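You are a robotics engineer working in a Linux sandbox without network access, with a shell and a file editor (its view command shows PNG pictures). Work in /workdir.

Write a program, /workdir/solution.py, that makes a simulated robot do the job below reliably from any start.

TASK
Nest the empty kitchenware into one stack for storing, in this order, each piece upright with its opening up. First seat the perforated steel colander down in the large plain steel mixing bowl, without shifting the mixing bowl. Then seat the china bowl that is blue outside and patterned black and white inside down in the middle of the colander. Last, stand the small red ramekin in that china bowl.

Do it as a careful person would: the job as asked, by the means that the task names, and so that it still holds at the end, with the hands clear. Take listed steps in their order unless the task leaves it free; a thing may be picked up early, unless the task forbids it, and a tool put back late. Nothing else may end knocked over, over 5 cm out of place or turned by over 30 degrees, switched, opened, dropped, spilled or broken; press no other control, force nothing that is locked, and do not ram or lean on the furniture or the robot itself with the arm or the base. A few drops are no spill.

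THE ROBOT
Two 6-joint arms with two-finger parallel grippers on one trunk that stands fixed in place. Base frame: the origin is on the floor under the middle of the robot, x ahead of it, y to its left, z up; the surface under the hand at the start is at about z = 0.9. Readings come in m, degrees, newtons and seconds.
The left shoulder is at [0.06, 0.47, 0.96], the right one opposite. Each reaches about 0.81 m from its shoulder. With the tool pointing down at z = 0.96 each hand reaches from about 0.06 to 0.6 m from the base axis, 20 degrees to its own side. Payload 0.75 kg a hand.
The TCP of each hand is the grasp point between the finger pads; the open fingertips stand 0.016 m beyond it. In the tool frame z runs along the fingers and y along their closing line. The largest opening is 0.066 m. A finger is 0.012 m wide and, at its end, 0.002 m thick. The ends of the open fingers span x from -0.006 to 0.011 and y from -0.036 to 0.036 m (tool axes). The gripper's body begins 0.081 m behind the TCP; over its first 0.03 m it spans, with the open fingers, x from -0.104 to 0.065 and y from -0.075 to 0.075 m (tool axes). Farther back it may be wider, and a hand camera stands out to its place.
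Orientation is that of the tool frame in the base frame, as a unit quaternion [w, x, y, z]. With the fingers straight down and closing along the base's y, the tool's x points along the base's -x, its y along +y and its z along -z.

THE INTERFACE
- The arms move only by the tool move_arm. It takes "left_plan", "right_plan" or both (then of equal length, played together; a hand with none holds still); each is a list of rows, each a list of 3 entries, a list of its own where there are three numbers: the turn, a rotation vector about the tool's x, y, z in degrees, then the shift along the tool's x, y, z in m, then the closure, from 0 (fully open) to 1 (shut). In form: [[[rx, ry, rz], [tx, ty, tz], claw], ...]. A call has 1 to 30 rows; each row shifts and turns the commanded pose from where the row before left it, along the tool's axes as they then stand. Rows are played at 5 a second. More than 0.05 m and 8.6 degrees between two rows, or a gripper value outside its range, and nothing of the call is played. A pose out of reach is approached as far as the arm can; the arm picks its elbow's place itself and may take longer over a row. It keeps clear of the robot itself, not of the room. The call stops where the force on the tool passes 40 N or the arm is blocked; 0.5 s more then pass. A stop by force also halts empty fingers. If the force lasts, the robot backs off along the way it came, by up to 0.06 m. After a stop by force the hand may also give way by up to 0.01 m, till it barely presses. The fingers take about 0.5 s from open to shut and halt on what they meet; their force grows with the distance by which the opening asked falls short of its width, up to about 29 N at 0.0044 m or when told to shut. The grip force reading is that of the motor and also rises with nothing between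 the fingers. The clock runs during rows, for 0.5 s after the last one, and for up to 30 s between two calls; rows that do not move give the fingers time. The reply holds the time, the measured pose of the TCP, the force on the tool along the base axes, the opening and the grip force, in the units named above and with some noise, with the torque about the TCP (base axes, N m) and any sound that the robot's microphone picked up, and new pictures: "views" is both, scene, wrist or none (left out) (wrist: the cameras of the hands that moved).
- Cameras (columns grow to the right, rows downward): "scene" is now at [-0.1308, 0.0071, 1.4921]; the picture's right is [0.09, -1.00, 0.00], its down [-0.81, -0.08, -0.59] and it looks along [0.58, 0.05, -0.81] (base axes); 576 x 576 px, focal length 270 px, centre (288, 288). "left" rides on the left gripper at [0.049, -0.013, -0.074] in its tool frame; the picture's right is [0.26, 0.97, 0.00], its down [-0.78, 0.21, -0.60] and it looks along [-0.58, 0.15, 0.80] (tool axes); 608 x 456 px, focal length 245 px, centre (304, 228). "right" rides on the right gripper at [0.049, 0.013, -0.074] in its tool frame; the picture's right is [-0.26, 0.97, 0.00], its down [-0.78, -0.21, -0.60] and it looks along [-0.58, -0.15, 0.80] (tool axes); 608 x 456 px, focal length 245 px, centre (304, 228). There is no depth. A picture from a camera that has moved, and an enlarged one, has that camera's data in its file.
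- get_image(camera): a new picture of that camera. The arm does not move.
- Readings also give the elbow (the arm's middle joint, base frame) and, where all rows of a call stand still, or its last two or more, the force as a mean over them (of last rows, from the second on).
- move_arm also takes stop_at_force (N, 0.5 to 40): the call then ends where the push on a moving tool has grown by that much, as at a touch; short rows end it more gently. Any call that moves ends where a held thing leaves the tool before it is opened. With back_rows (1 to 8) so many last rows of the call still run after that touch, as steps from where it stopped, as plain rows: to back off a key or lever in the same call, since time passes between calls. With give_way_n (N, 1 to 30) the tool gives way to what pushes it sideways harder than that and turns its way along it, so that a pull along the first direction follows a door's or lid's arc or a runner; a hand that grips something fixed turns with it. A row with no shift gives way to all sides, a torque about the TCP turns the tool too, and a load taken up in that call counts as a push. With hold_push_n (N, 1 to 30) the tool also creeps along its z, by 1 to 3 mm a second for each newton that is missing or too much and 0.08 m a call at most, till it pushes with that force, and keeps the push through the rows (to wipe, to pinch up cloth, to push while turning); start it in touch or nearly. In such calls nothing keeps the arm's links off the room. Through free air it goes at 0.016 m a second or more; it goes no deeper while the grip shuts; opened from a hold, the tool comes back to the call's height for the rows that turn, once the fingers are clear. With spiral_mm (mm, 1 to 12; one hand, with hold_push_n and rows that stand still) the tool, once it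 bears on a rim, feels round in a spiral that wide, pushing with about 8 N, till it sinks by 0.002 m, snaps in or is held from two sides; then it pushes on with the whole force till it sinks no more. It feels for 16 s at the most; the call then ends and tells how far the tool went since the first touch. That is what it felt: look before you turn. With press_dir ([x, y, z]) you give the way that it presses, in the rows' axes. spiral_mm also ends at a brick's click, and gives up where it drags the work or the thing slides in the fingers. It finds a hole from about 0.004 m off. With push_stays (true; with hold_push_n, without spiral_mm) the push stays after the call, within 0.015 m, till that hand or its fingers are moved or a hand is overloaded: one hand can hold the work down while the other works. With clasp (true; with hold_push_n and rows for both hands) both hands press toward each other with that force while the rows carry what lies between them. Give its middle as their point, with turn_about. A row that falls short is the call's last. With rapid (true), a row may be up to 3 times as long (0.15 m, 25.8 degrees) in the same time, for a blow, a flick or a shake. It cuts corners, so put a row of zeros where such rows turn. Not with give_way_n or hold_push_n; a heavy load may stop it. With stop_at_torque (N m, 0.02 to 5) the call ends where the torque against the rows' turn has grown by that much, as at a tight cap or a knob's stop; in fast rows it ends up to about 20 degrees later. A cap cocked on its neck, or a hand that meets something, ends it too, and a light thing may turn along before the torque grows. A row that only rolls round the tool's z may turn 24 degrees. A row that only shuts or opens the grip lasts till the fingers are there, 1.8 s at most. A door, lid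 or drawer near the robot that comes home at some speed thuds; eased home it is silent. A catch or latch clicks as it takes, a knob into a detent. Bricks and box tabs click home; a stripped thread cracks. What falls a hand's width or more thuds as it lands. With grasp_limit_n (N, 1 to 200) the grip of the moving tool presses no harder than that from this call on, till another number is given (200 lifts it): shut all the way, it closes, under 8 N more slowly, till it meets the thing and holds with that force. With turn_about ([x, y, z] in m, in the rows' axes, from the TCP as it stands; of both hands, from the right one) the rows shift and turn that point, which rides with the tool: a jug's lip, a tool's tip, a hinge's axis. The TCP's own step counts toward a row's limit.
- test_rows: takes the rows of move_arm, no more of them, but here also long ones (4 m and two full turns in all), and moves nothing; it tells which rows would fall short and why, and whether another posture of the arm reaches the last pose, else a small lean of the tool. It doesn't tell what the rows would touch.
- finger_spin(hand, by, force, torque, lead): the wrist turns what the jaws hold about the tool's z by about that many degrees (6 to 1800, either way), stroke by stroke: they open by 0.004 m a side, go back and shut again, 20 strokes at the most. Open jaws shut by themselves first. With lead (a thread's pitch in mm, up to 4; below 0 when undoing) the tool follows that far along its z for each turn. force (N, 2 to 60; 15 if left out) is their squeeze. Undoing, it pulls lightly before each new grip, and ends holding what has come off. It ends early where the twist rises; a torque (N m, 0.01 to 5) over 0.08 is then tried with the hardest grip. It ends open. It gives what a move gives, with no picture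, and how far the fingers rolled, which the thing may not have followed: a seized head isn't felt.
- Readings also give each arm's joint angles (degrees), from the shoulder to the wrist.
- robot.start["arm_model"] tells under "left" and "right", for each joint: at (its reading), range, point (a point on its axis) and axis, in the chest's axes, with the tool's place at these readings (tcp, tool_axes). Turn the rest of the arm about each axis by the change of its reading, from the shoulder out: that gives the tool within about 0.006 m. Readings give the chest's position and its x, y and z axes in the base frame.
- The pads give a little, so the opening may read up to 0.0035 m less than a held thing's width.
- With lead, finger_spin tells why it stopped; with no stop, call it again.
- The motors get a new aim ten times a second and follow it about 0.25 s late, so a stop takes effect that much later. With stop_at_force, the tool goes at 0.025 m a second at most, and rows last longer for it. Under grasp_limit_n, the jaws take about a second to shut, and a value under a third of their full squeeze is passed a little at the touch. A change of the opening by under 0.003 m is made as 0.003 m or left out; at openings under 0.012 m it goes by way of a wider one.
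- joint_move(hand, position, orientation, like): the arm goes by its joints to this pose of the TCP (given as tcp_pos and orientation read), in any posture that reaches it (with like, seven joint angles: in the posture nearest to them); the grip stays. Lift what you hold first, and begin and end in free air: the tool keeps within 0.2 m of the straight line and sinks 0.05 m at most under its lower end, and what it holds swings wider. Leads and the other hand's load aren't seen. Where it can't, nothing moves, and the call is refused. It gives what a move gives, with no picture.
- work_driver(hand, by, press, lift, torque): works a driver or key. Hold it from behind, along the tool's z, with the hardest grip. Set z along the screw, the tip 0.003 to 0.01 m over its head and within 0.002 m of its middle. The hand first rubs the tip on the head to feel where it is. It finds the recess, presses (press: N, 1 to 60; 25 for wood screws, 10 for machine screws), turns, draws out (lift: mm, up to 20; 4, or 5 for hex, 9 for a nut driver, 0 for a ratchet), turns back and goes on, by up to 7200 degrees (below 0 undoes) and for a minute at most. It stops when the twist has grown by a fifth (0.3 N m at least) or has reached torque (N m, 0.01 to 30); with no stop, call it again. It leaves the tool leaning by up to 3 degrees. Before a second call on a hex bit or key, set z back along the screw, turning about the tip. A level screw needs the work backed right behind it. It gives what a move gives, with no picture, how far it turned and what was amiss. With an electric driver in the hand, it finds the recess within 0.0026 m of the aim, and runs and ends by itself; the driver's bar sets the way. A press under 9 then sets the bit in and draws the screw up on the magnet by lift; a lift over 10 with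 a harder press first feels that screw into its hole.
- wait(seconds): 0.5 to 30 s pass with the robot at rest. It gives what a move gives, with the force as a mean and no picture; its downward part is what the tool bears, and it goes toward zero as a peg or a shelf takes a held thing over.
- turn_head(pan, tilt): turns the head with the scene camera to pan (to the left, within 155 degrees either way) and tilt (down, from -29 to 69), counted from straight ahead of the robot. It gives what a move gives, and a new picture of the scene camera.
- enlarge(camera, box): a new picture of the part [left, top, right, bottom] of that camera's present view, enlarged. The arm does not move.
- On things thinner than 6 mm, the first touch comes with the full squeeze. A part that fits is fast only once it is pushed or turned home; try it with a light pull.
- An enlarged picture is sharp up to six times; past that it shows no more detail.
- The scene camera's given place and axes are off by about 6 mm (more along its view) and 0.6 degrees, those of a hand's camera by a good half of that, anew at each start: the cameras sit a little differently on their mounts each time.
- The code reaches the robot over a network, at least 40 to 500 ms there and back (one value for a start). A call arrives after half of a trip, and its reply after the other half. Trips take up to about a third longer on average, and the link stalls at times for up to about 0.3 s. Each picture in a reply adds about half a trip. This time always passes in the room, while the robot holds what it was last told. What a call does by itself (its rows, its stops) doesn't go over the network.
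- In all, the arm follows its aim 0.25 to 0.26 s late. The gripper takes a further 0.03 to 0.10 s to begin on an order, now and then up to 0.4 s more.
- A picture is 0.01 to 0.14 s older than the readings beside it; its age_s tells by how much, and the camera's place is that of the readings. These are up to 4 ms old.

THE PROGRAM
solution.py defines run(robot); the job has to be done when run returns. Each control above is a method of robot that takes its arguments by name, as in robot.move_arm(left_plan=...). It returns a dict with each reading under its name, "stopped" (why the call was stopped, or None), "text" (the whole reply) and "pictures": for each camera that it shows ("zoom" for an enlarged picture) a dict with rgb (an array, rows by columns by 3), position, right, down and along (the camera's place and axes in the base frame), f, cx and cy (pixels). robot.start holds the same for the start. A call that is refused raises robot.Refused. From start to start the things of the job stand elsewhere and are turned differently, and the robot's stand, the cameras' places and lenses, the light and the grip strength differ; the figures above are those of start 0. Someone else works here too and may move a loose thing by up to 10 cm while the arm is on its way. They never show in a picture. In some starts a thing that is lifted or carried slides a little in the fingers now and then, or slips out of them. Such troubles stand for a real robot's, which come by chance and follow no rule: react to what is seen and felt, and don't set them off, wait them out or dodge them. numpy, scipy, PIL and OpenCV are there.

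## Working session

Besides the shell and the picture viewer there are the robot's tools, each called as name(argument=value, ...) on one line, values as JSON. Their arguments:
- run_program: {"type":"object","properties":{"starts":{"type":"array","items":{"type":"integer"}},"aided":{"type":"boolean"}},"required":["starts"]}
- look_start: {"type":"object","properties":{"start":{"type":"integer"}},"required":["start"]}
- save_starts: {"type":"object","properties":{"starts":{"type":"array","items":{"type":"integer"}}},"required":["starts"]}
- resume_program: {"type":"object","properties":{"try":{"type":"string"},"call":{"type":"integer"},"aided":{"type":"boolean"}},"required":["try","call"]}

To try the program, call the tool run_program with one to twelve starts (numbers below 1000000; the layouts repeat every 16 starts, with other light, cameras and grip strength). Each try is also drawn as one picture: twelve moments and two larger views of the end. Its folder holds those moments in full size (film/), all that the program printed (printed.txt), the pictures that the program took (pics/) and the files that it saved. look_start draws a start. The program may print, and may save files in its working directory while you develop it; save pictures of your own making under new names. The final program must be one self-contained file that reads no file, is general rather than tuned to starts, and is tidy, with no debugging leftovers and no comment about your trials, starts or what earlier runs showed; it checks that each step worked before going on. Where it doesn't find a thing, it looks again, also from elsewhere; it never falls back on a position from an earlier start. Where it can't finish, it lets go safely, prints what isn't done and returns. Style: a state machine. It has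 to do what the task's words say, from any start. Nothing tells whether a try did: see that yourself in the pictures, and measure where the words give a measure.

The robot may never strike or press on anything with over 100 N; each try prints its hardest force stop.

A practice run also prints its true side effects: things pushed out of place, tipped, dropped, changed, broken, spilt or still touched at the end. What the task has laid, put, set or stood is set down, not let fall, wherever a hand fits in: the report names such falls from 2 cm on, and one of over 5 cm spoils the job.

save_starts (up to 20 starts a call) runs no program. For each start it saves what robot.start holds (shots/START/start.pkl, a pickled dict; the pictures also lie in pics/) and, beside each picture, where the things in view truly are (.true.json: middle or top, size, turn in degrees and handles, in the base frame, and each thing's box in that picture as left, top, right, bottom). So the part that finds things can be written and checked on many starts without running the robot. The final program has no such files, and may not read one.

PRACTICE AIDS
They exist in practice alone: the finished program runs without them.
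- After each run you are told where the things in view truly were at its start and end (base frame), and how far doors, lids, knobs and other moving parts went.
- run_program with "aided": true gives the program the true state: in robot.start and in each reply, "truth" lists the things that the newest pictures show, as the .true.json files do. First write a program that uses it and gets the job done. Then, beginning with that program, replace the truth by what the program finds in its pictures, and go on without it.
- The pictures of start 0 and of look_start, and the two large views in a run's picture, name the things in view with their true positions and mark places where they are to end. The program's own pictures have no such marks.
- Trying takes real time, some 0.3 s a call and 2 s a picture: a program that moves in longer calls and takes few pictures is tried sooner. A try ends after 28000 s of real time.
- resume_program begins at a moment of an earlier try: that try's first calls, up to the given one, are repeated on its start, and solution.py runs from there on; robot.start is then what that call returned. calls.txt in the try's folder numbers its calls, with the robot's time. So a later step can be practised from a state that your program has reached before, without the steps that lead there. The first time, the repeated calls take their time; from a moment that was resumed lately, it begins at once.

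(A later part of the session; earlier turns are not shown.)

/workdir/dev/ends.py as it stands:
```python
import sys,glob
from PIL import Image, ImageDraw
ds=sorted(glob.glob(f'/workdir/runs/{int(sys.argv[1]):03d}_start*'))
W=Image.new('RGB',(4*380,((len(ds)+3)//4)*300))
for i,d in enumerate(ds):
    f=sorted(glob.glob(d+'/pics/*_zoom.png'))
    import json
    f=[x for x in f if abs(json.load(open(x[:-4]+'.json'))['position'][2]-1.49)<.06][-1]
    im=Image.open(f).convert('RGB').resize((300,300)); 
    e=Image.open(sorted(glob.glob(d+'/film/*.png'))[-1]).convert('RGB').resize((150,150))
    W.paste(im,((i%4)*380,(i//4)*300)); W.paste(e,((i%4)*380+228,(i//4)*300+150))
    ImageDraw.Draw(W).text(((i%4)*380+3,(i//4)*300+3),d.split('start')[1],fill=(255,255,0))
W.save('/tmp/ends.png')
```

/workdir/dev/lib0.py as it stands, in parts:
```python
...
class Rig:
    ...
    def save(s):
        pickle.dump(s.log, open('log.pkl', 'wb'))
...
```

run_program(starts=[1060,1061,1062,1063,1064,1065,1066,1067,1068,1069,1070,1071])

```text
start 1060: the program ran to its end; ended at 210 s after 140 calls; force stops 0; side effects: none; picture: runs/051_start1060/film.png
truly, at the start (base frame, m): colander middle [0.424, 0.349, 0.962], turned 7.0 degrees; steel mixing bowl middle [0.37, 0.062, 0.962], turned 178.0 degrees; serving bowl middle [0.34, -0.226, 0.937], turned 39.0 degrees; ramekin middle [0.579, -0.126, 0.923], turned 40.0 degrees; pork rind middle [0.555, -0.375, 0.946], turned -72.0 degrees; pork rind middle [0.581, -0.376, 0.957], turned -104.0 degrees; pork rind middle [0.6, -0.429, 0.95], turned -49.0 degrees; pork rind middle [0.581, -0.385, 0.939], turned -68.0 degrees; hot plate knob middle [0.57, 0.587, 0.942], turned to -90.0 degrees (shut -90.0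, open 90.0); pork rind middle [0.587, -0.417, 0.931], turned -36.0 degrees; pork rind middle [0.614, -0.408, 0.941], turned -25.0 degrees; pork rind middle [0.621, -0.393, 0.958], turned 22.0 degrees; pork rind middle [0.604, -0.341, 0.945], turned -147.0 degrees; pork rind middle [0.619, -0.38, 0.941], turned 174.0 degrees; pork rind middle [0.634, -0.428, 0.949], turned -23.0 degrees; large glass bowl middle [0.615, -0.375, 0.938], turned -90.0 degrees
truly, at the end (base frame, m): colander middle [0.371, 0.064, 0.974], turned 41.0 degrees; steel mixing bowl middle [0.371, 0.064, 0.962], turned 179.0 degrees; serving bowl middle [0.372, 0.066, 0.971], turned 22.0 degrees; ramekin middle [0.371, 0.067, 0.963], turned 100.0 degrees; pork rind middle [0.581, -0.376, 0.957], turned -104.0 degrees; pork rind middle [0.6, -0.429, 0.95], turned -49.0 degrees; pork rind middle [0.587, -0.417, 0.931], turned -36.0 degrees; hot plate knob middle [0.57, 0.587, 0.942], turned to -90.0 degrees (shut -90.0, open 90.0); pork rind middle [0.621, -0.393, 0.958], turned 22.0 degrees; pork rind middle [0.604, -0.341, 0.945], turned -147.0 degrees; pork rind middle [0.619, -0.38, 0.941], turned 174.0 degrees; pork rind middle [0.634, -0.428, 0.949], turned -23.0 degrees; large glass bowl middle [0.615, -0.375, 0.938], turned -90.0 degrees; pork rind middle [0.608, -0.317, 0.948], turned -142.0 degrees; corn tortilla middle [0.596, -0.601, 0.906], its own corners [[0.543, -0.548, 0.906], [0.543, -0.654, 0.906], [0.649, -0.654, 0.906], [0.649, -0.548, 0.906]], 100% lying open; corn tortilla middle [0.595, -0.614, 0.908], its own corners [[0.521, -0.604, 0.908], [0.585, -0.688, 0.907], [0.67, -0.625, 0.908], [0.605, -0.539, 0.908]], 100% lying open
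truly, parts that move: hot plate knob turns from -90 (shut) to 90 (open) degrees: -90 at the start, -90 to -90 on the way, -90 at the end; left table drawer slides from 0 (shut) to 340 (open) mm: 0 at the start, 0 to 0 on the way, 0 at the end; blender speed dial turns from -60 (shut) to 60 (open) degrees: -60 at the start, -60 to -60 on the way, -60 at the end; middle table drawer slides from 0 (shut) to 340 (open) mm: 0 at the start, 0 to 0 on the way, 0 at the end; blender pulse button slides from 0 (shut) to 3 (open) mm: -0 at the start, -0 to -0 on the way, -0 at the end; right table drawer slides from 0 (shut) to 340 (open) mm: 0 at the start, 0 to 0 on the way, 0 at the end
ramekin: it has sagged in the fingers
All pieces are nested.

start 1061: the program ran to its end; ended at 174 s after 110 calls; force stops 0; side effects: none; picture: runs/051_start1061/film.png
truly, at the start (base frame, m): colander middle [0.41, 0.28, 0.962], turned -90.0 degrees; steel mixing bowl middle [0.4, 0.0, 0.962], turned -90.0 degrees; serving bowl middle [0.326, -0.28, 0.937], turned -119.0 degrees; ramekin middle [0.603, -0.296, 0.923], turned 146.0 degrees; pork rind middle [0.555, -0.475, 0.946], turned -72.0 degrees; pork rind middle [0.581, -0.476, 0.957], turned -104.0 degrees; hot plate knob middle [0.57, 0.487, 0.942], turned to -90.0 degrees (shut -90.0, open 90.0); pork rind middle [0.581, -0.485, 0.939], turned -68.0 degrees; pork rind middle [0.586, -0.43, 0.934], turned -150.0 degrees; pork rind middle [0.587, -0.517, 0.931], turned -36.0 degrees; pork rind middle [0.6, -0.529, 0.95], turned -49.0 degrees; pork rind middle [0.604, -0.441, 0.945], turned -147.0 degrees; pork rind middle [0.608, -0.417, 0.948], turned -142.0 degrees; pork rind middle [0.604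, -0.464, 0.933], turned -166.0 degrees; pork rind middle [0.621, -0.493, 0.958], turned 22.0 degrees; pork rind middle [0.614, -0.508, 0.941], turned -25.0 degrees
truly, at the end (base frame, m): colander middle [0.4, -0.001, 0.974], turned -80.0 degrees; steel mixing bowl middle [0.399, -0.001, 0.962], turned -88.0 degrees; serving bowl middle [0.4, 0.001, 0.971], turned -174.0 degrees; ramekin middle [0.399, 0.001, 0.963], turned 177.0 degrees; pork rind middle [0.555, -0.475, 0.946], turned -72.0 degrees; pork rind middle [0.581, -0.476, 0.957], turned -104.0 degrees; hot plate knob middle [0.57, 0.487, 0.942], turned to -90.0 degrees (shut -90.0, open 90.0); pork rind middle [0.581, -0.485, 0.939], turned -68.0 degrees; pork rind middle [0.586, -0.43, 0.934], turned -150.0 degrees; pork rind middle [0.587, -0.517, 0.931], turned -36.0 degrees; pork rind middle [0.6, -0.529, 0.95], turned -49.0 degrees; pork rind middle [0.604, -0.441, 0.945], turned -147.0 degrees; pork rind middle [0.608, -0.417, 0.948], turned -142.0 degrees; pork rind middle [0.604, -0.464, 0.933], turned -166.0 degrees; pork rind middle [0.621, -0.493, 0.958], turned 22.0 degrees; pork rind middle [0.614, -0.508, 0.941], turned -25.0 degrees
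truly, parts that move: hot plate knob turns from -90 (shut) to 90 (open) degrees: -90 at the start, -90 to -90 on the way, -90 at the end; left table drawer slides from 0 (shut) to 340 (open) mm: 0 at the start, 0 to 0 on the way, 0 at the end; blender speed dial turns from -60 (shut) to 60 (open) degrees: -60 at the start, -60 to -60 on the way, -60 at the end; blender pulse button slides from 0 (shut) to 3 (open) mm: -0 at the start, -0 to -0 on the way, -0 at the end; middle table drawer slides from 0 (shut) to 340 (open) mm: 0 at the start, 0 to 0 on the way, 0 at the end; right table drawer slides from 0 (shut) to 340 (open) mm: 0 at the start, 0 to 0 on the way, 0 at the end
All pieces are nested.

start 1062: the program ran to its end; ended at 162 s after 120 calls; force stops 0; side effects: none; picture: runs/051_start1062/film.png
truly, at the start (base frame, m): colander middle [0.41, 0.18, 0.962], turned -90.0 degrees; steel mixing bowl middle [0.4, -0.1, 0.962], turned -90.0 degrees; serving bowl middle [0.368, -0.43, 0.937], turned 78.0 degrees; ramekin middle [0.668, -0.308, 0.923], turned -177.0 degrees; hot plate knob middle [0.57, 0.387, 0.942], turned to -90.0 degrees (shut -90.0, open 90.0); tea towel middle [0.365, 0.711, 0.903], its own corners [[0.265, 0.584, 0.901], [0.271, 0.584, 0.903], [0.27, 0.592, 0.904], [0.267, 0.595, 0.907]], 26% lying open; left table drawer middle [0.449, 0.49, 0.765], slid to 0.0 (shut 0.0, open 0.34); blender pulse button middle [0.603, -0.13, 0.949], slid to -0.0 (shut 0.0, open 0.003); saucepan middle [0.664, 0.498, 1.032], turned 142.0 degrees; blender lid middle [0.695, -0.099, 1.248], turned 89.0 degrees; clear filler cap middle [0.695, -0.098, 1.245], turned 89.0 degrees; blender speed dial middle [0.599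, -0.084, 0.948], turned to -60.0 degrees (shut -60.0, open 60.0); blender jar middle [0.695, -0.111, 1.138], turned 89.0 degrees
truly, at the end (base frame, m): colander middle [0.401, -0.1, 0.974], turned -78.0 degrees; steel mixing bowl middle [0.401, -0.1, 0.962], turned -90.0 degrees; serving bowl middle [0.403, -0.102, 0.971], turned 44.0 degrees; ramekin middle [0.404, -0.101, 0.963], turned -158.0 degrees; hot plate knob middle [0.57, 0.387, 0.942], turned to -90.0 degrees (shut -90.0, open 90.0); tea towel middle [0.365, 0.711, 0.903], its own corners [[0.265, 0.584, 0.901], [0.271, 0.584, 0.903], [0.27, 0.592, 0.904], [0.267, 0.595, 0.907]], 26% lying open; pork rind middle [0.581, -0.576, 0.957], turned -104.0 degrees; pork rind middle [0.586, -0.53, 0.934], turned -150.0 degrees; pork rind middle [0.608, -0.517, 0.948], turned -142.0 degrees; pork rind middle [0.604, -0.542, 0.945], turned -147.0 degrees; pork rind middle [0.604, -0.565, 0.933], turned -166.0 degrees; pork rind middle [0.621, -0.593, 0.958], turned 22.0 degrees; pork rind middle [0.6, -0.629, 0.95], turned -49.0 degrees; large glass bowl middle [0.615, -0.575, 0.938], turned -90.0 degrees; pork rind middle [0.619, -0.58, 0.941], turned 174.0 degrees; pork rind middle [0.638, -0.522, 0.939], turned 154.0 degrees
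truly, parts that move: hot plate knob turns from -90 (shut) to 90 (open) degrees: -90 at the start, -90 to -90 on the way, -90 at the end; left table drawer slides from 0 (shut) to 340 (open) mm: 0 at the start, 0 to 0 on the way, 0 at the end; blender pulse button slides from 0 (shut) to 3 (open) mm: -0 at the start, -0 to -0 on the way, -0 at the end; blender speed dial turns from -60 (shut) to 60 (open) degrees: -60 at the start, -60 to -60 on the way, -60 at the end; middle table drawer slides from 0 (shut) to 340 (open) mm: 0 at the start, 0 to 0 on the way, 0 at the end; right table drawer slides from 0 (shut) to 340 (open) mm: 0 at the start, 0 to 0 on the way, 0 at the end
All pieces are nested.

start 1063: the program ran to its end; ended at 207 s after 153 calls; force stops 0; side effects: none; picture: runs/051_start1063/film.png
truly, at the start (base frame, m): colander middle [0.46, 0.23, 0.962], turned -90.0 degrees; steel mixing bowl middle [0.398, -0.125, 0.962], turned -174.0 degrees; serving bowl middle [0.365, -0.418, 0.937], turned -7.0 degrees; ramekin middle [0.634, -0.264, 0.923], turned 123.0 degrees; hot plate knob middle [0.62, 0.437, 0.942], turned to -90.0 degrees (shut -90.0, open 90.0); tea towel middle [0.415, 0.761, 0.903], its own corners [[0.315, 0.634, 0.901], [0.321, 0.634, 0.903], [0.32, 0.642, 0.904], [0.317, 0.645, 0.907]], 26% lying open; left table drawer middle [0.499, 0.54, 0.765], slid to 0.0 (shut 0.0, open 0.34)
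truly, at the end (base frame, m): colander middle [0.398, -0.125, 0.974], turned -57.0 degrees; steel mixing bowl middle [0.398, -0.126, 0.962], turned -173.0 degrees; serving bowl middle [0.402, -0.123, 0.971], turned -27.0 degrees; ramekin middle [0.4, -0.124, 0.962], turned -173.0 degrees; pork rind middle [0.605, -0.525, 0.946], turned -72.0 degrees; pork rind middle [0.631, -0.526, 0.957], turned -104.0 degrees; hot plate knob middle [0.62, 0.437, 0.942], turned to -90.0 degrees (shut -90.0, open 90.0); pork rind middle [0.631, -0.535, 0.939], turned -68.0 degrees; tea towel middle [0.415, 0.761, 0.903], its own corners [[0.315, 0.634, 0.901], [0.321, 0.634, 0.903], [0.32, 0.642, 0.904], [0.317, 0.645, 0.907]], 26% lying open; pork rind middle [0.654, -0.491, 0.945], turned -147.0 degrees; pork rind middle [0.658, -0.467, 0.948], turned -142.0 degrees; pork rind middle [0.637, -0.567, 0.931], turned -36.0 degrees; pork rind middle [0.654, -0.514, 0.933], turned -166.0 degrees; pork rind middle [0.65, -0.579, 0.95], turned -49.0 degrees; pork rind middle [0.671, -0.543, 0.958], turned 22.0 degrees; pork rind middle [0.664, -0.558, 0.941], turned -25.0 degrees
truly, parts that move: hot plate knob turns from -90 (shut) to 90 (open) degrees: -90 at the start, -90 to -90 on the way, -90 at the end; left table drawer slides from 0 (shut) to 340 (open) mm: 0 at the start, 0 to 0 on the way, 0 at the end; blender speed dial turns from -60 (shut) to 60 (open) degrees: -60 at the start, -60 to -60 on the way, -60 at the end; blender pulse button slides from 0 (shut) to 3 (open) mm: -0 at the start, -0 to -0 on the way, -0 at the end; middle table drawer slides from 0 (shut) to 340 (open) mm: 0 at the start, 0 to 0 on the way, 0 at the end; right table drawer slides from 0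 (shut) to 340 (open) mm: 0 at the start, 0 to 0 on the way, 0 at the end
colander: it is not where it was
All pieces are nested.

start 1064: the program ran to its end; ended at 235 s after 148 calls; force stops 0; side effects: none; picture: runs/051_start1064/film.png
truly, at the start (base frame, m): colander middle [0.41, 0.23, 0.962], turned -90.0 degrees; steel mixing bowl middle [0.4, -0.05, 0.962], turned -90.0 degrees; serving bowl middle [0.39, -0.369, 0.937], turned 27.0 degrees; ramekin middle [0.644, -0.27, 0.923], turned 148.0 degrees; hot plate knob middle [0.57, 0.437, 0.942], turned to -90.0 degrees (shut -90.0, open 90.0); tea towel middle [0.365, 0.761, 0.903], its own corners [[0.265, 0.634, 0.901], [0.271, 0.634, 0.903], [0.27, 0.642, 0.904], [0.267, 0.645, 0.907]], 26% lying open; left table drawer middle [0.449, 0.54, 0.765], slid to 0.0 (shut 0.0, open 0.34); blender pulse button middle [0.603, -0.08, 0.949], slid to -0.0 (shut 0.0, open 0.003); saucepan middle [0.664, 0.548, 1.032], turned 142.0 degrees; blender lid middle [0.695, -0.049, 1.248], turned 89.0 degrees; clear filler cap middle [0.695, -0.048, 1.245], turned 89.0 degrees; blender jar middle [0.695, -0.061, 1.138], turned 89.0 degrees; blender speed dial middle [0.599, -0.034, 0.948], turned to -60.0 degrees (shut -60.0, open 60.0)
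truly, at the end (base frame, m): colander middle [0.403, -0.05, 0.974], turned -91.0 degrees; steel mixing bowl middle [0.403, -0.05, 0.962], turned -91.0 degrees; serving bowl middle [0.407, -0.049, 0.971], turned -34.0 degrees; ramekin middle [0.408, -0.049, 0.962], turned -149.0 degrees; pork rind middle [0.555, -0.525, 0.946], turned -72.0 degrees; pork rind middle [0.581, -0.526, 0.957], turned -104.0 degrees; hot plate knob middle [0.57, 0.437, 0.942], turned to -90.0 degrees (shut -90.0, open 90.0); pork rind middle [0.581, -0.535, 0.939], turned -68.0 degrees; pork rind middle [0.586, -0.48, 0.934], turned -150.0 degrees; pork rind middle [0.608, -0.467, 0.948], turned -142.0 degrees; pork rind middle [0.604, -0.491, 0.945], turned -147.0 degrees; pork rind middle [0.604, -0.514, 0.933], turned -166.0 degrees; pork rind middle [0.6, -0.579, 0.95], turned -49.0 degrees; pork rind middle [0.621, -0.543, 0.958], turned 22.0 degrees; pork rind middle [0.619, -0.53, 0.941], turned 174.0 degrees; large glass bowl middle [0.615, -0.525, 0.938], turned -90.0 degrees
truly, parts that move: hot plate knob turns from -90 (shut) to 90 (open) degrees: -90 at the start, -90 to -90 on the way, -90 at the end; left table drawer slides from 0 (shut) to 340 (open) mm: 0 at the start, 0 to 0 on the way, 0 at the end; blender pulse button slides from 0 (shut) to 3 (open) mm: -0 at the start, -0 to -0 on the way, -0 at the end; blender speed dial turns from -60 (shut) to 60 (open) degrees: -60 at the start, -60 to -60 on the way, -60 at the end; middle table drawer slides from 0 (shut) to 340 (open) mm: 0 at the start, 0 to 0 on the way, 0 at the end; right table drawer slides from 0 (shut) to 340 (open) mm: 0 at the start, 0 to 0 on the way, 0 at the end
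ramekin: it does not show over the stack
All pieces are nested.

start 1065: the program ran to its end; ended at 176 s after 117 calls; force stops 0; side effects: none; picture: runs/051_start1065/film.png
truly, at the start (base frame, m): colander middle [0.41, 0.28, 0.962], turned -90.0 degrees; steel mixing bowl middle [0.4, 0.0, 0.962], turned -90.0 degrees; serving bowl middle [0.331, -0.352, 0.937], turned -52.0 degrees; ramekin middle [0.652, -0.199, 0.923], turned 77.0 degrees; hot plate knob middle [0.57, 0.487, 0.942], turned to -90.0 degrees (shut -90.0, open 90.0); tea towel middle [0.365, 0.811, 0.903], its own corners [[0.265, 0.684, 0.901], [0.271, 0.684, 0.903], [0.27, 0.692, 0.904], [0.267, 0.695, 0.907]], 26% lying open; left table drawer middle [0.449, 0.59, 0.765], slid to 0.0 (shut 0.0, open 0.34); saucepan middle [0.664, 0.598, 1.032], turned 142.0 degrees; blender lid middle [0.695, 0.001, 1.248], turned 89.0 degrees; clear filler cap middle [0.695, 0.002, 1.245], turned 89.0 degrees; blender jar middle [0.695, -0.011, 1.138], turned 89.0 degrees
truly, at the end (base frame, m): colander middle [0.4, -0.001, 0.974], turned -83.0 degrees; steel mixing bowl middle [0.4, -0.001, 0.962], turned -89.0 degrees; serving bowl middle [0.403, 0.002, 0.971], turned -103.0 degrees; ramekin middle [0.404, 0.002, 0.962], turned 126.0 degrees; pork rind middle [0.555, -0.475, 0.946], turned -73.0 degrees; pork rind middle [0.581, -0.476, 0.957], turned -104.0 degrees; hot plate knob middle [0.57, 0.487, 0.942], turned to -90.0 degrees (shut -90.0, open 90.0); pork rind middle [0.581, -0.485, 0.939], turned -68.0 degrees; pork rind middle [0.587, -0.517, 0.931], turned -36.0 degrees; pork rind middle [0.6, -0.529, 0.95], turned -49.0 degrees; pork rind middle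 [0.604, -0.442, 0.945], turned -147.0 degrees; pork rind middle [0.608, -0.417, 0.948], turned -142.0 degrees; pork rind middle [0.621, -0.493, 0.958], turned 22.0 degrees; pork rind middle [0.613, -0.508, 0.941], turned -25.0 degrees; pork rind middle [0.619, -0.48, 0.941], turned 174.0 degrees; large glass bowl middle [0.615, -0.475, 0.938], turned -90.0 degrees
truly, parts that move: hot plate knob turns from -90 (shut) to 90 (open) degrees: -90 at the start, -90 to -90 on the way, -90 at the end; left table drawer slides from 0 (shut) to 340 (open) mm: 0 at the start, 0 to 0 on the way, 0 at the end; blender speed dial turns from -60 (shut) to 60 (open) degrees: -60 at the start, -60 to -60 on the way, -60 at the end; blender pulse button slides from 0 (shut) to 3 (open) mm: -0 at the start, -0 to -0 on the way, -0 at the end; middle table drawer slides from 0 (shut) to 340 (open) mm: 0 at the start, 0 to 0 on the way, 0 at the end; right table drawer slides from 0 (shut) to 340 (open) mm: 0 at the start, 0 to 0 on the way, 0 at the end
All pieces are nested.

start 1066: the program ran to its end; ended at 171 s after 134 calls; force stops 0; side effects: none; picture: runs/051_start1066/film.png
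truly, at the start (base frame, m): colander middle [0.41, 0.23, 0.962], turned -90.0 degrees; steel mixing bowl middle [0.378, -0.082, 0.962], turned 1.0 degrees; serving bowl middle [0.326, -0.382, 0.937], turned 96.0 degrees; ramekin middle [0.643, -0.227, 0.923], turned 154.0 degrees; pork rind middle [0.555, -0.525, 0.946], turned -72.0 degrees; hot plate knob middle [0.57, 0.437, 0.942], turned to -90.0 degrees (shut -90.0, open 90.0); pork rind middle [0.581, -0.526, 0.957], turned -104.0 degrees; pork rind middle [0.581, -0.535, 0.939], turned -68.0 degrees; pork rind middle [0.586, -0.48, 0.934], turned -150.0 degrees; pork rind middle [0.608, -0.467, 0.948], turned -142.0 degrees; pork rind middle [0.604, -0.491, 0.945], turned -147.0 degrees; pork rind middle [0.587, -0.567, 0.931], turned -36.0 degrees; pork rind middle [0.604, -0.514, 0.933], turned -166.0 degrees; pork rind middle [0.6, -0.579, 0.95], turned -49.0 degrees; pork rind middle [0.621, -0.543, 0.958], turned 22.0 degrees; tea towel middle [0.365, 0.761, 0.903], its own corners [[0.265, 0.634, 0.901], [0.271, 0.634, 0.903], [0.27, 0.642, 0.904], [0.267, 0.645, 0.907]], 26% lying open
truly, at the end (base frame, m): colander middle [0.378, -0.084, 0.974], turned -95.0 degrees; steel mixing bowl middle [0.378, -0.084, 0.962], turned 2.0 degrees; serving bowl middle [0.382, -0.08, 0.971], turned 44.0 degrees; ramekin middle [0.382, -0.081, 0.962], turned -172.0 degrees; pork rind middle [0.555, -0.525, 0.946], turned -72.0 degrees; pork rind middle [0.581, -0.526, 0.957], turned -104.0 degrees; hot plate knob middle [0.57, 0.437, 0.942], turned to -90.0 degrees (shut -90.0, open 90.0); pork rind middle [0.581, -0.535, 0.939], turned -68.0 degrees; pork rind middle [0.586, -0.48, 0.934], turned -150.0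 degrees; pork rind middle [0.608, -0.467, 0.948], turned -142.0 degrees; pork rind middle [0.604, -0.491, 0.945], turned -147.0 degrees; pork rind middle [0.587, -0.567, 0.931], turned -36.0 degrees; pork rind middle [0.604, -0.514, 0.933], turned -166.0 degrees; pork rind middle [0.6, -0.579, 0.95], turned -49.0 degrees; pork rind middle [0.621, -0.543, 0.958], turned 22.0 degrees; pork rind middle [0.619, -0.53, 0.941], turned 174.0 degrees
truly, parts that move: hot plate knob turns from -90 (shut) to 90 (open) degrees: -90 at the start, -90 to -90 on the way, -90 at the end; left table drawer slides from 0 (shut) to 340 (open) mm: 0 at the start, 0 to 0 on the way, 0 at the end; blender speed dial turns from -60 (shut) to 60 (open) degrees: -60 at the start, -60 to -60 on the way, -60 at the end; blender pulse button slides from 0 (shut) to 3 (open) mm: -0 at the start, -0 to -0 on the way, -0 at the end; middle table drawer slides from 0 (shut) to 340 (open) mm: 0 at the start, 0 to 0 on the way, 0 at the end; right table drawer slides from 0 (shut) to 340 (open) mm: 0 at the start, 0 to 0 on the way, 0 at the end
All pieces are nested.

start 1067: the program ran to its end; ended at 181 s after 114 calls; force stops 0; side effects: none; picture: runs/051_start1067/film.png
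truly, at the start (base frame, m): colander middle [0.41, 0.28, 0.962], turned -90.0 degrees; steel mixing bowl middle [0.4, 0.0, 0.962], turned -90.0 degrees; serving bowl middle [0.362, -0.327, 0.937], turned 75.0 degrees; ramekin middle [0.614, -0.273, 0.923], turned -94.0 degrees; hot plate knob middle [0.57, 0.487, 0.942], turned to -90.0 degrees (shut -90.0, open 90.0); tea towel middle [0.365, 0.811, 0.903], its own corners [[0.265, 0.684, 0.901], [0.271, 0.684, 0.903], [0.27, 0.692, 0.904], [0.267, 0.695, 0.907]], 26% lying open; left table drawer middle [0.449, 0.59, 0.765], slid to 0.0 (shut 0.0, open 0.34); saucepan middle [0.664, 0.598, 1.032], turned 142.0 degrees
truly, at the end (base frame, m): colander middle [0.404, -0.002, 0.974], turned -81.0 degrees; steel mixing bowl middle [0.404, -0.002, 0.962], turned -88.0 degrees; serving bowl middle [0.4, -0.002, 0.971], turned -3.0 degrees; ramekin middle [0.4, -0.003, 0.962], turned -52.0 degrees; pork rind middle [0.555, -0.475, 0.946], turned -73.0 degrees; pork rind middle [0.581, -0.476, 0.957], turned -104.0 degrees; hot plate knob middle [0.57, 0.487, 0.942], turned to -90.0 degrees (shut -90.0, open 90.0); pork rind middle [0.581, -0.485, 0.939], turned -68.0 degrees; pork rind middle [0.587, -0.517, 0.931], turned -36.0 degrees; pork rind middle [0.6, -0.529, 0.95], turned -49.0 degrees; pork rind middle [0.604, -0.442, 0.945], turned -147.0 degrees; pork rind middle [0.608, -0.417, 0.948], turned -142.0 degrees; pork rind middle [0.621, -0.493, 0.958], turned 22.0 degrees; pork rind middle [0.613, -0.508, 0.941], turned -25.0 degrees; pork rind middle [0.619, -0.48, 0.941], turned 174.0 degrees; large glass bowl middle [0.615, -0.475, 0.938], turned -90.0 degrees
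truly, parts that move: hot plate knob turns from -90 (shut) to 90 (open) degrees: -90 at the start, -90 to -90 on the way, -90 at the end; left table drawer slides from 0 (shut) to 340 (open) mm: 0 at the start, 0 to 0 on the way, 0 at the end; blender speed dial turns from -60 (shut) to 60 (open) degrees: -60 at the start, -60 to -60 on the way, -60 at the end; blender pulse button slides from 0 (shut) to 3 (open) mm: -0 at the start, -0 to -0 on the way, -0 at the end; middle table drawer slides from 0 (shut) to 340 (open) mm: 0 at the start, 0 to 0 on the way, 0 at the end; right table drawer slides from 0 (shut) to 340 (open) mm: 0 at the start, 0 to 0 on the way, 0 at the end
All pieces are nested.

start 1068: the program ran to its end; ended at 173 s after 123 calls; force stops 0; side effects: none; picture: runs/051_start1068/film.png
truly, at the start (base frame, m): colander middle [0.46, 0.28, 0.962], turned -90.0 degrees; steel mixing bowl middle [0.45, 0.0, 0.962], turned -90.0 degrees; serving bowl middle [0.448, -0.295, 0.937], turned -179.0 degrees; ramekin middle [0.696, -0.283, 0.923], turned 78.0 degrees; hot plate knob middle [0.62, 0.487, 0.942], turned to -90.0 degrees (shut -90.0, open 90.0); tea towel middle [0.415, 0.811, 0.903], its own corners [[0.315, 0.684, 0.901], [0.321, 0.684, 0.903], [0.32, 0.692, 0.904], [0.317, 0.695, 0.907]], 26% lying open
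truly, at the end (base frame, m): colander middle [0.452, -0.004, 0.974], turned -80.0 degrees; steel mixing bowl middle [0.452, -0.004, 0.962], turned -89.0 degrees; serving bowl middle [0.454, -0.001, 0.971], turned 141.0 degrees; ramekin middle [0.454, -0.001, 0.963], turned 120.0 degrees; pork rind middle [0.605, -0.475, 0.946], turned -73.0 degrees; pork rind middle [0.631, -0.476, 0.957], turned -104.0 degrees; hot plate knob middle [0.62, 0.487, 0.942], turned to -90.0 degrees (shut -90.0, open 90.0); pork rind middle [0.631, -0.485, 0.939], turned -68.0 degrees; pork rind middle [0.637, -0.517, 0.931], turned -36.0 degrees; pork rind middle [0.65, -0.529, 0.95], turned -49.0 degrees; pork rind middle [0.654, -0.442, 0.945], turned -147.0 degrees; pork rind middle [0.671, -0.493, 0.958], turned 22.0 degrees; pork rind middle [0.663, -0.508, 0.941], turned -25.0 degrees; pork rind middle [0.669, -0.48, 0.941], turned 174.0 degrees; large glass bowl middle [0.665, -0.475, 0.938], turned -90.0 degrees; pork rind middle [0.684, -0.528, 0.949], turned -23.0 degrees
truly, parts that move: hot plate knob turns from -90 (shut) to 90 (open) degrees: -90 at the start, -90 to -90 on the way, -90 at the end; left table drawer slides from 0 (shut) to 340 (open) mm: 0 at the start, 0 to 0 on the way, 0 at the end; blender speed dial turns from -60 (shut) to 60 (open) degrees: -60 at the start, -60 to -60 on the way, -60 at the end; blender pulse button slides from 0 (shut) to 3 (open) mm: -0 at the start, -0 to -0 on the way, -0 at the end; middle table drawer slides from 0 (shut) to 340 (open) mm: 0 at the start, 0 to 0 on the way, 0 at the end; right table drawer slides from 0 (shut) to 340 (open) mm: 0 at the start, 0 to 0 on the way, 0 at the end
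All pieces are nested.

start 1069: the program ran to its end; ended at 166 s after 115 calls; force stops 0; side effects: none; picture: runs/051_start1069/film.png
truly, at the start (base frame, m): colander middle [0.41, 0.28, 0.962], turned -90.0 degrees; steel mixing bowl middle [0.4, 0.0, 0.962], turned -90.0 degrees; serving bowl middle [0.379, -0.328, 0.937], turned 103.0 degrees; ramekin middle [0.568, -0.256, 0.923], turned -26.0 degrees; hot plate knob middle [0.57, 0.487, 0.942], turned to -90.0 degrees (shut -90.0, open 90.0); tea towel middle [0.365, 0.811, 0.903], its own corners [[0.265, 0.684, 0.901], [0.271, 0.684, 0.903], [0.27, 0.692, 0.904], [0.267, 0.695, 0.907]], 26% lying open; left table drawer middle [0.449, 0.59, 0.765], slid to 0.0 (shut 0.0, open 0.34); saucepan middle [0.664, 0.598, 1.032], turned 142.0 degrees
truly, at the end (base frame, m): colander middle [0.401, -0.001, 0.974], turned -82.0 degrees; steel mixing bowl middle [0.4, -0.001, 0.962], turned -89.0 degrees; serving bowl middle [0.406, 0.002, 0.971], turned 38.0 degrees; ramekin middle [0.406, 0.003, 0.962], turned -2.0 degrees; pork rind middle [0.555, -0.475, 0.946], turned -73.0 degrees; pork rind middle [0.581, -0.476, 0.957], turned -104.0 degrees; pork rind middle [0.567, -0.46, 0.932], turned -95.0 degrees; hot plate knob middle [0.57, 0.487, 0.942], turned to -90.0 degrees (shut -90.0, open 90.0); pork rind middle [0.581, -0.485, 0.939], turned -68.0 degrees; pork rind middle [0.587, -0.517, 0.931], turned -36.0 degrees; pork rind middle [0.6, -0.529, 0.95], turned -49.0 degrees; pork rind middle [0.604, -0.442, 0.945], turned -147.0 degrees; pork rind middle [0.604, -0.465, 0.933], turned -166.0 degrees; pork rind middle [0.621, -0.493, 0.958], turned 22.0 degrees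; pork rind middle [0.613, -0.508, 0.941], turned -25.0 degrees; pork rind middle [0.619, -0.48, 0.941], turned 174.0 degrees
truly, parts that move: hot plate knob turns from -90 (shut) to 90 (open) degrees: -90 at the start, -90 to -90 on the way, -90 at the end; left table drawer slides from 0 (shut) to 340 (open) mm: 0 at the start, 0 to 0 on the way, 0 at the end; blender speed dial turns from -60 (shut) to 60 (open) degrees: -60 at the start, -60 to -60 on the way, -60 at the end; blender pulse button slides from 0 (shut) to 3 (open) mm: -0 at the start, -0 to -0 on the way, -0 at the end; middle table drawer slides from 0 (shut) to 340 (open) mm: 0 at the start, 0 to 0 on the way, 0 at the end; right table drawer slides from 0 (shut) to 340 (open) mm: 0 at the start, 0 to 0 on the way, 0 at the end
All pieces are nested.

start 1070: the program ran to its end; ended at 172 s after 116 calls; force stops 0; side effects: none; picture: runs/051_start1070/film.png
truly, at the start (base frame, m): colander middle [0.51, 0.28, 0.962], turned -90.0 degrees; steel mixing bowl middle [0.5, 0.0, 0.962], turned -90.0 degrees; serving bowl middle [0.444, -0.284, 0.937], turned 2.0 degrees; ramekin middle [0.647, -0.232, 0.923], turned -31.0 degrees; hot plate knob middle [0.67, 0.487, 0.942], turned to -90.0 degrees (shut -90.0, open 90.0); pork rind middle [0.681, -0.476, 0.957], turned -104.0 degrees; pork rind middle [0.681, -0.485, 0.939], turned -68.0 degrees
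truly, at the end (base frame, m): colander middle [0.501, 0.0, 0.974], turned -82.0 degrees; steel mixing bowl middle [0.501, 0.0, 0.962], turned -90.0 degrees; serving bowl middle [0.498, -0.004, 0.971], turned -54.0 degrees; ramekin middle [0.498, -0.004, 0.963], turned 19.0 degrees; hot plate knob middle [0.67, 0.487, 0.942], turned to -90.0 degrees (shut -90.0, open 90.0); pork rind middle [0.681, -0.476, 0.957], turned -104.0 degrees; pork rind middle [0.681, -0.485, 0.939], turned -68.0 degrees
truly, parts that move: hot plate knob turns from -90 (shut) to 90 (open) degrees: -90 at the start, -90 to -90 on the way, -90 at the end; left table drawer slides from 0 (shut) to 340 (open) mm: 0 at the start, 0 to 0 on the way, 0 at the end; blender speed dial turns from -60 (shut) to 60 (open) degrees: -60 at the start, -60 to -60 on the way, -60 at the end; middle table drawer slides from 0 (shut) to 340 (open) mm: 0 at the start, 0 to 0 on the way, 0 at the end; blender pulse button slides from 0 (shut) to 3 (open) mm: -0 at the start, -0 to -0 on the way, -0 at the end; right table drawer slides from 0 (shut) to 340 (open) mm: 0 at the start, 0 to 0 on the way, 0 at the end
All pieces are nested.

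start 1071: the program ran to its end; ended at 228 s after 147 calls; force stops 0; side effects: none; picture: runs/051_start1071/film.png
truly, at the start (base frame, m): colander middle [0.41, 0.23, 0.962], turned -90.0 degrees; steel mixing bowl middle [0.4, -0.05, 0.962], turned -90.0 degrees; serving bowl middle [0.298, -0.351, 0.937], turned -89.0 degrees; ramekin middle [0.528, -0.313, 0.923], turned 131.0 degrees; hot plate knob middle [0.57, 0.437, 0.942], turned to -90.0 degrees (shut -90.0, open 90.0); tea towel middle [0.365, 0.761, 0.903], its own corners [[0.265, 0.634, 0.901], [0.271, 0.634, 0.903], [0.27, 0.642, 0.904], [0.267, 0.645, 0.907]], 26% lying open; blender pulse button middle [0.603, -0.08, 0.949], slid to -0.0 (shut 0.0, open 0.003); blender lid middle [0.695, -0.049, 1.248], turned 89.0 degrees; clear filler cap middle [0.695, -0.048, 1.245], turned 89.0 degrees; blender jar middle [0.695, -0.061, 1.138], turned 89.0 degrees; left table drawer middle [0.449, 0.54, 0.765], slid to 0.0 (shut 0.0, open 0.34); saucepan middle [0.664, 0.548, 1.032], turned 142.0 degrees
truly, at the end (base frame, m): colander middle [0.401, -0.051, 0.974], turned -90.0 degrees; steel mixing bowl middle [0.401, -0.051, 0.962], turned -90.0 degrees; serving bowl middle [0.401, -0.052, 0.971], turned -130.0 degrees; ramekin middle [0.399, -0.052, 0.963], turned -172.0 degrees; pork rind middle [0.555, -0.525, 0.946], turned -72.0 degrees; pork rind middle [0.581, -0.526, 0.957], turned -104.0 degrees; hot plate knob middle [0.57, 0.437, 0.942], turned to -90.0 degrees (shut -90.0, open 90.0); pork rind middle [0.581, -0.535, 0.939], turned -68.0 degrees; pork rind middle [0.586, -0.48, 0.934], turned -150.0 degrees; pork rind middle [0.604, -0.491, 0.945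], turned -147.0 degrees; pork rind middle [0.608, -0.467, 0.948], turned -142.0 degrees; pork rind middle [0.587, -0.567, 0.931], turned -36.0 degrees; pork rind middle [0.6, -0.579, 0.95], turned -49.0 degrees; pork rind middle [0.604, -0.514, 0.933], turned -166.0 degrees; pork rind middle [0.621, -0.543, 0.958], turned 22.0 degrees; pork rind middle [0.614, -0.558, 0.941], turned -25.0 degrees
truly, parts that move: hot plate knob turns from -90 (shut) to 90 (open) degrees: -90 at the start, -90 to -90 on the way, -90 at the end; blender pulse button slides from 0 (shut) to 3 (open) mm: -0 at the start, -0 to -0 on the way, -0 at the end; left table drawer slides from 0 (shut) to 340 (open) mm: 0 at the start, 0 to 0 on the way, 0 at the end; blender speed dial turns from -60 (shut) to 60 (open) degrees: -60 at the start, -60 to -60 on the way, -60 at the end; middle table drawer slides from 0 (shut) to 340 (open) mm: 0 at the start, 0 to 0 on the way, 0 at the end; right table drawer slides from 0 (shut) to 340 (open) mm: 0 at the start, 0 to 0 on the way, 0 at the end
china bowl: it is not where it was
china bowl: it is not where it was
All pieces are nested.
```

```bash
cd /workdir && python3 dev/ends.py 51 && cmp solution.py runs/051_start1071/solution.py && echo "solution.py = the file that ran"; python3 - <<'EOF'
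from PIL import Image, ImageDraw
import glob
d='runs/051_start1064/pics/'
fs=sorted(glob.glob(d+'*.png'))
r=[i for i,f in enumerate(fs) if f.endswith('right.png')]
print([fs[i].split('/')[-1] for i in r])
sel=fs[r[-6]:r[-6]+10]
W=Image.new('RGB',(5*360,2*330))
for i,f in enumerate(sel):
    im=Image.open(f).convert('RGB'); im.thumbnail((360,330)); im=im.point(lambda v:int(255*(v/255)**0.7))
    x,y=(i%5)*360,(i//5)*330
    W.paste(im,(x,y)); ImageDraw.Draw(W).text((x+3,y+3),f.split('/')[-1],fill=(255,255,0))
W.save('/tmp/m.png')
EOF
```

```text
solution.py = the file that ran
['000_right.png', '012_right.png', '063_right.png', '070_right.png', '073_right.png', '108_right.png', '114_right.png', '116_right.png', '142_right.png', '148_right.png', '150_right.png']
```

View /tmp/ends.png

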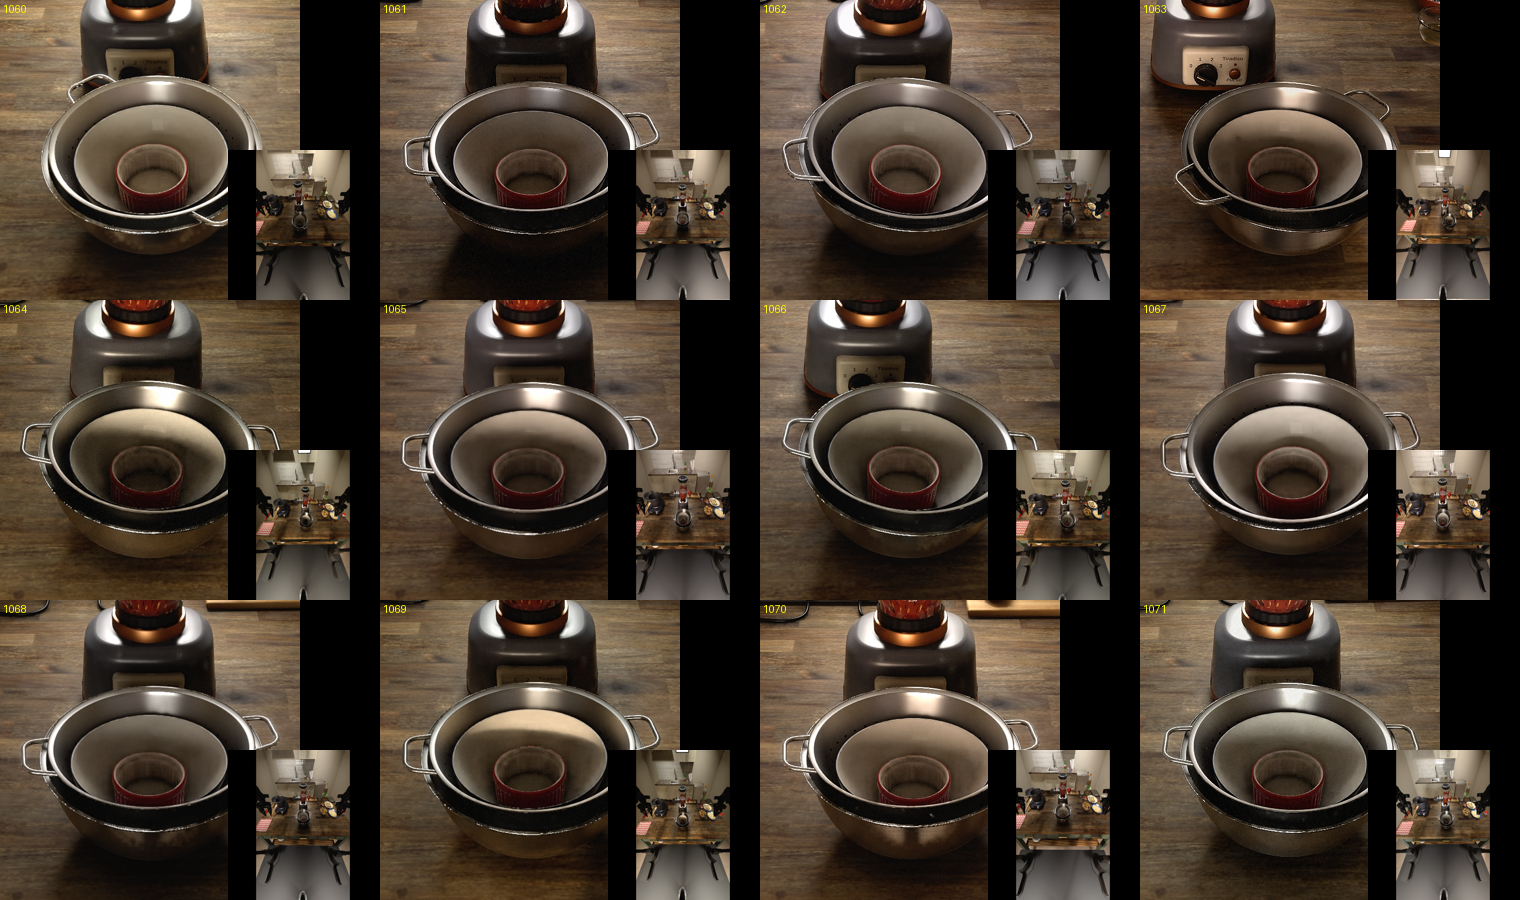

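View /tmp/m.png

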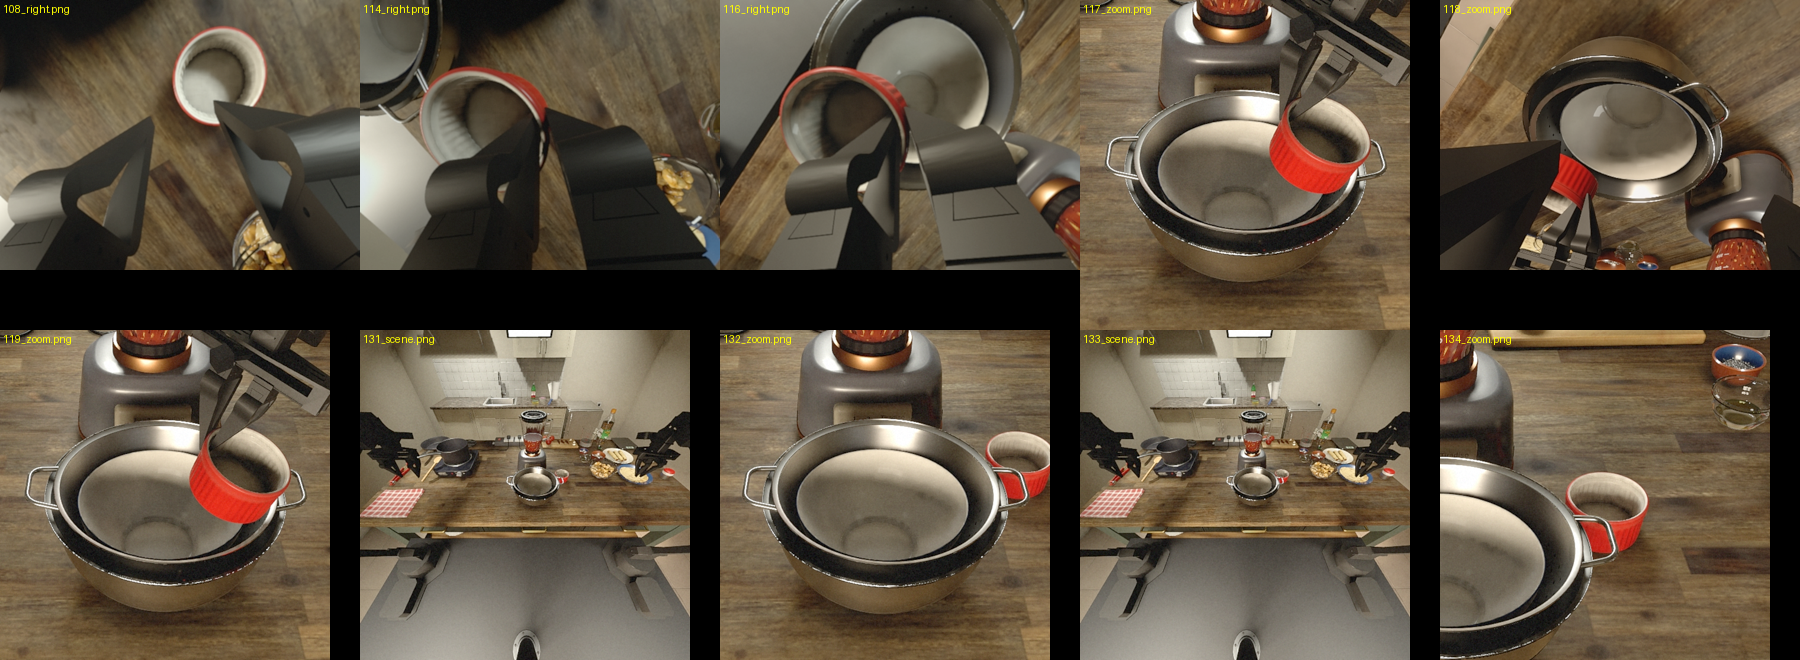

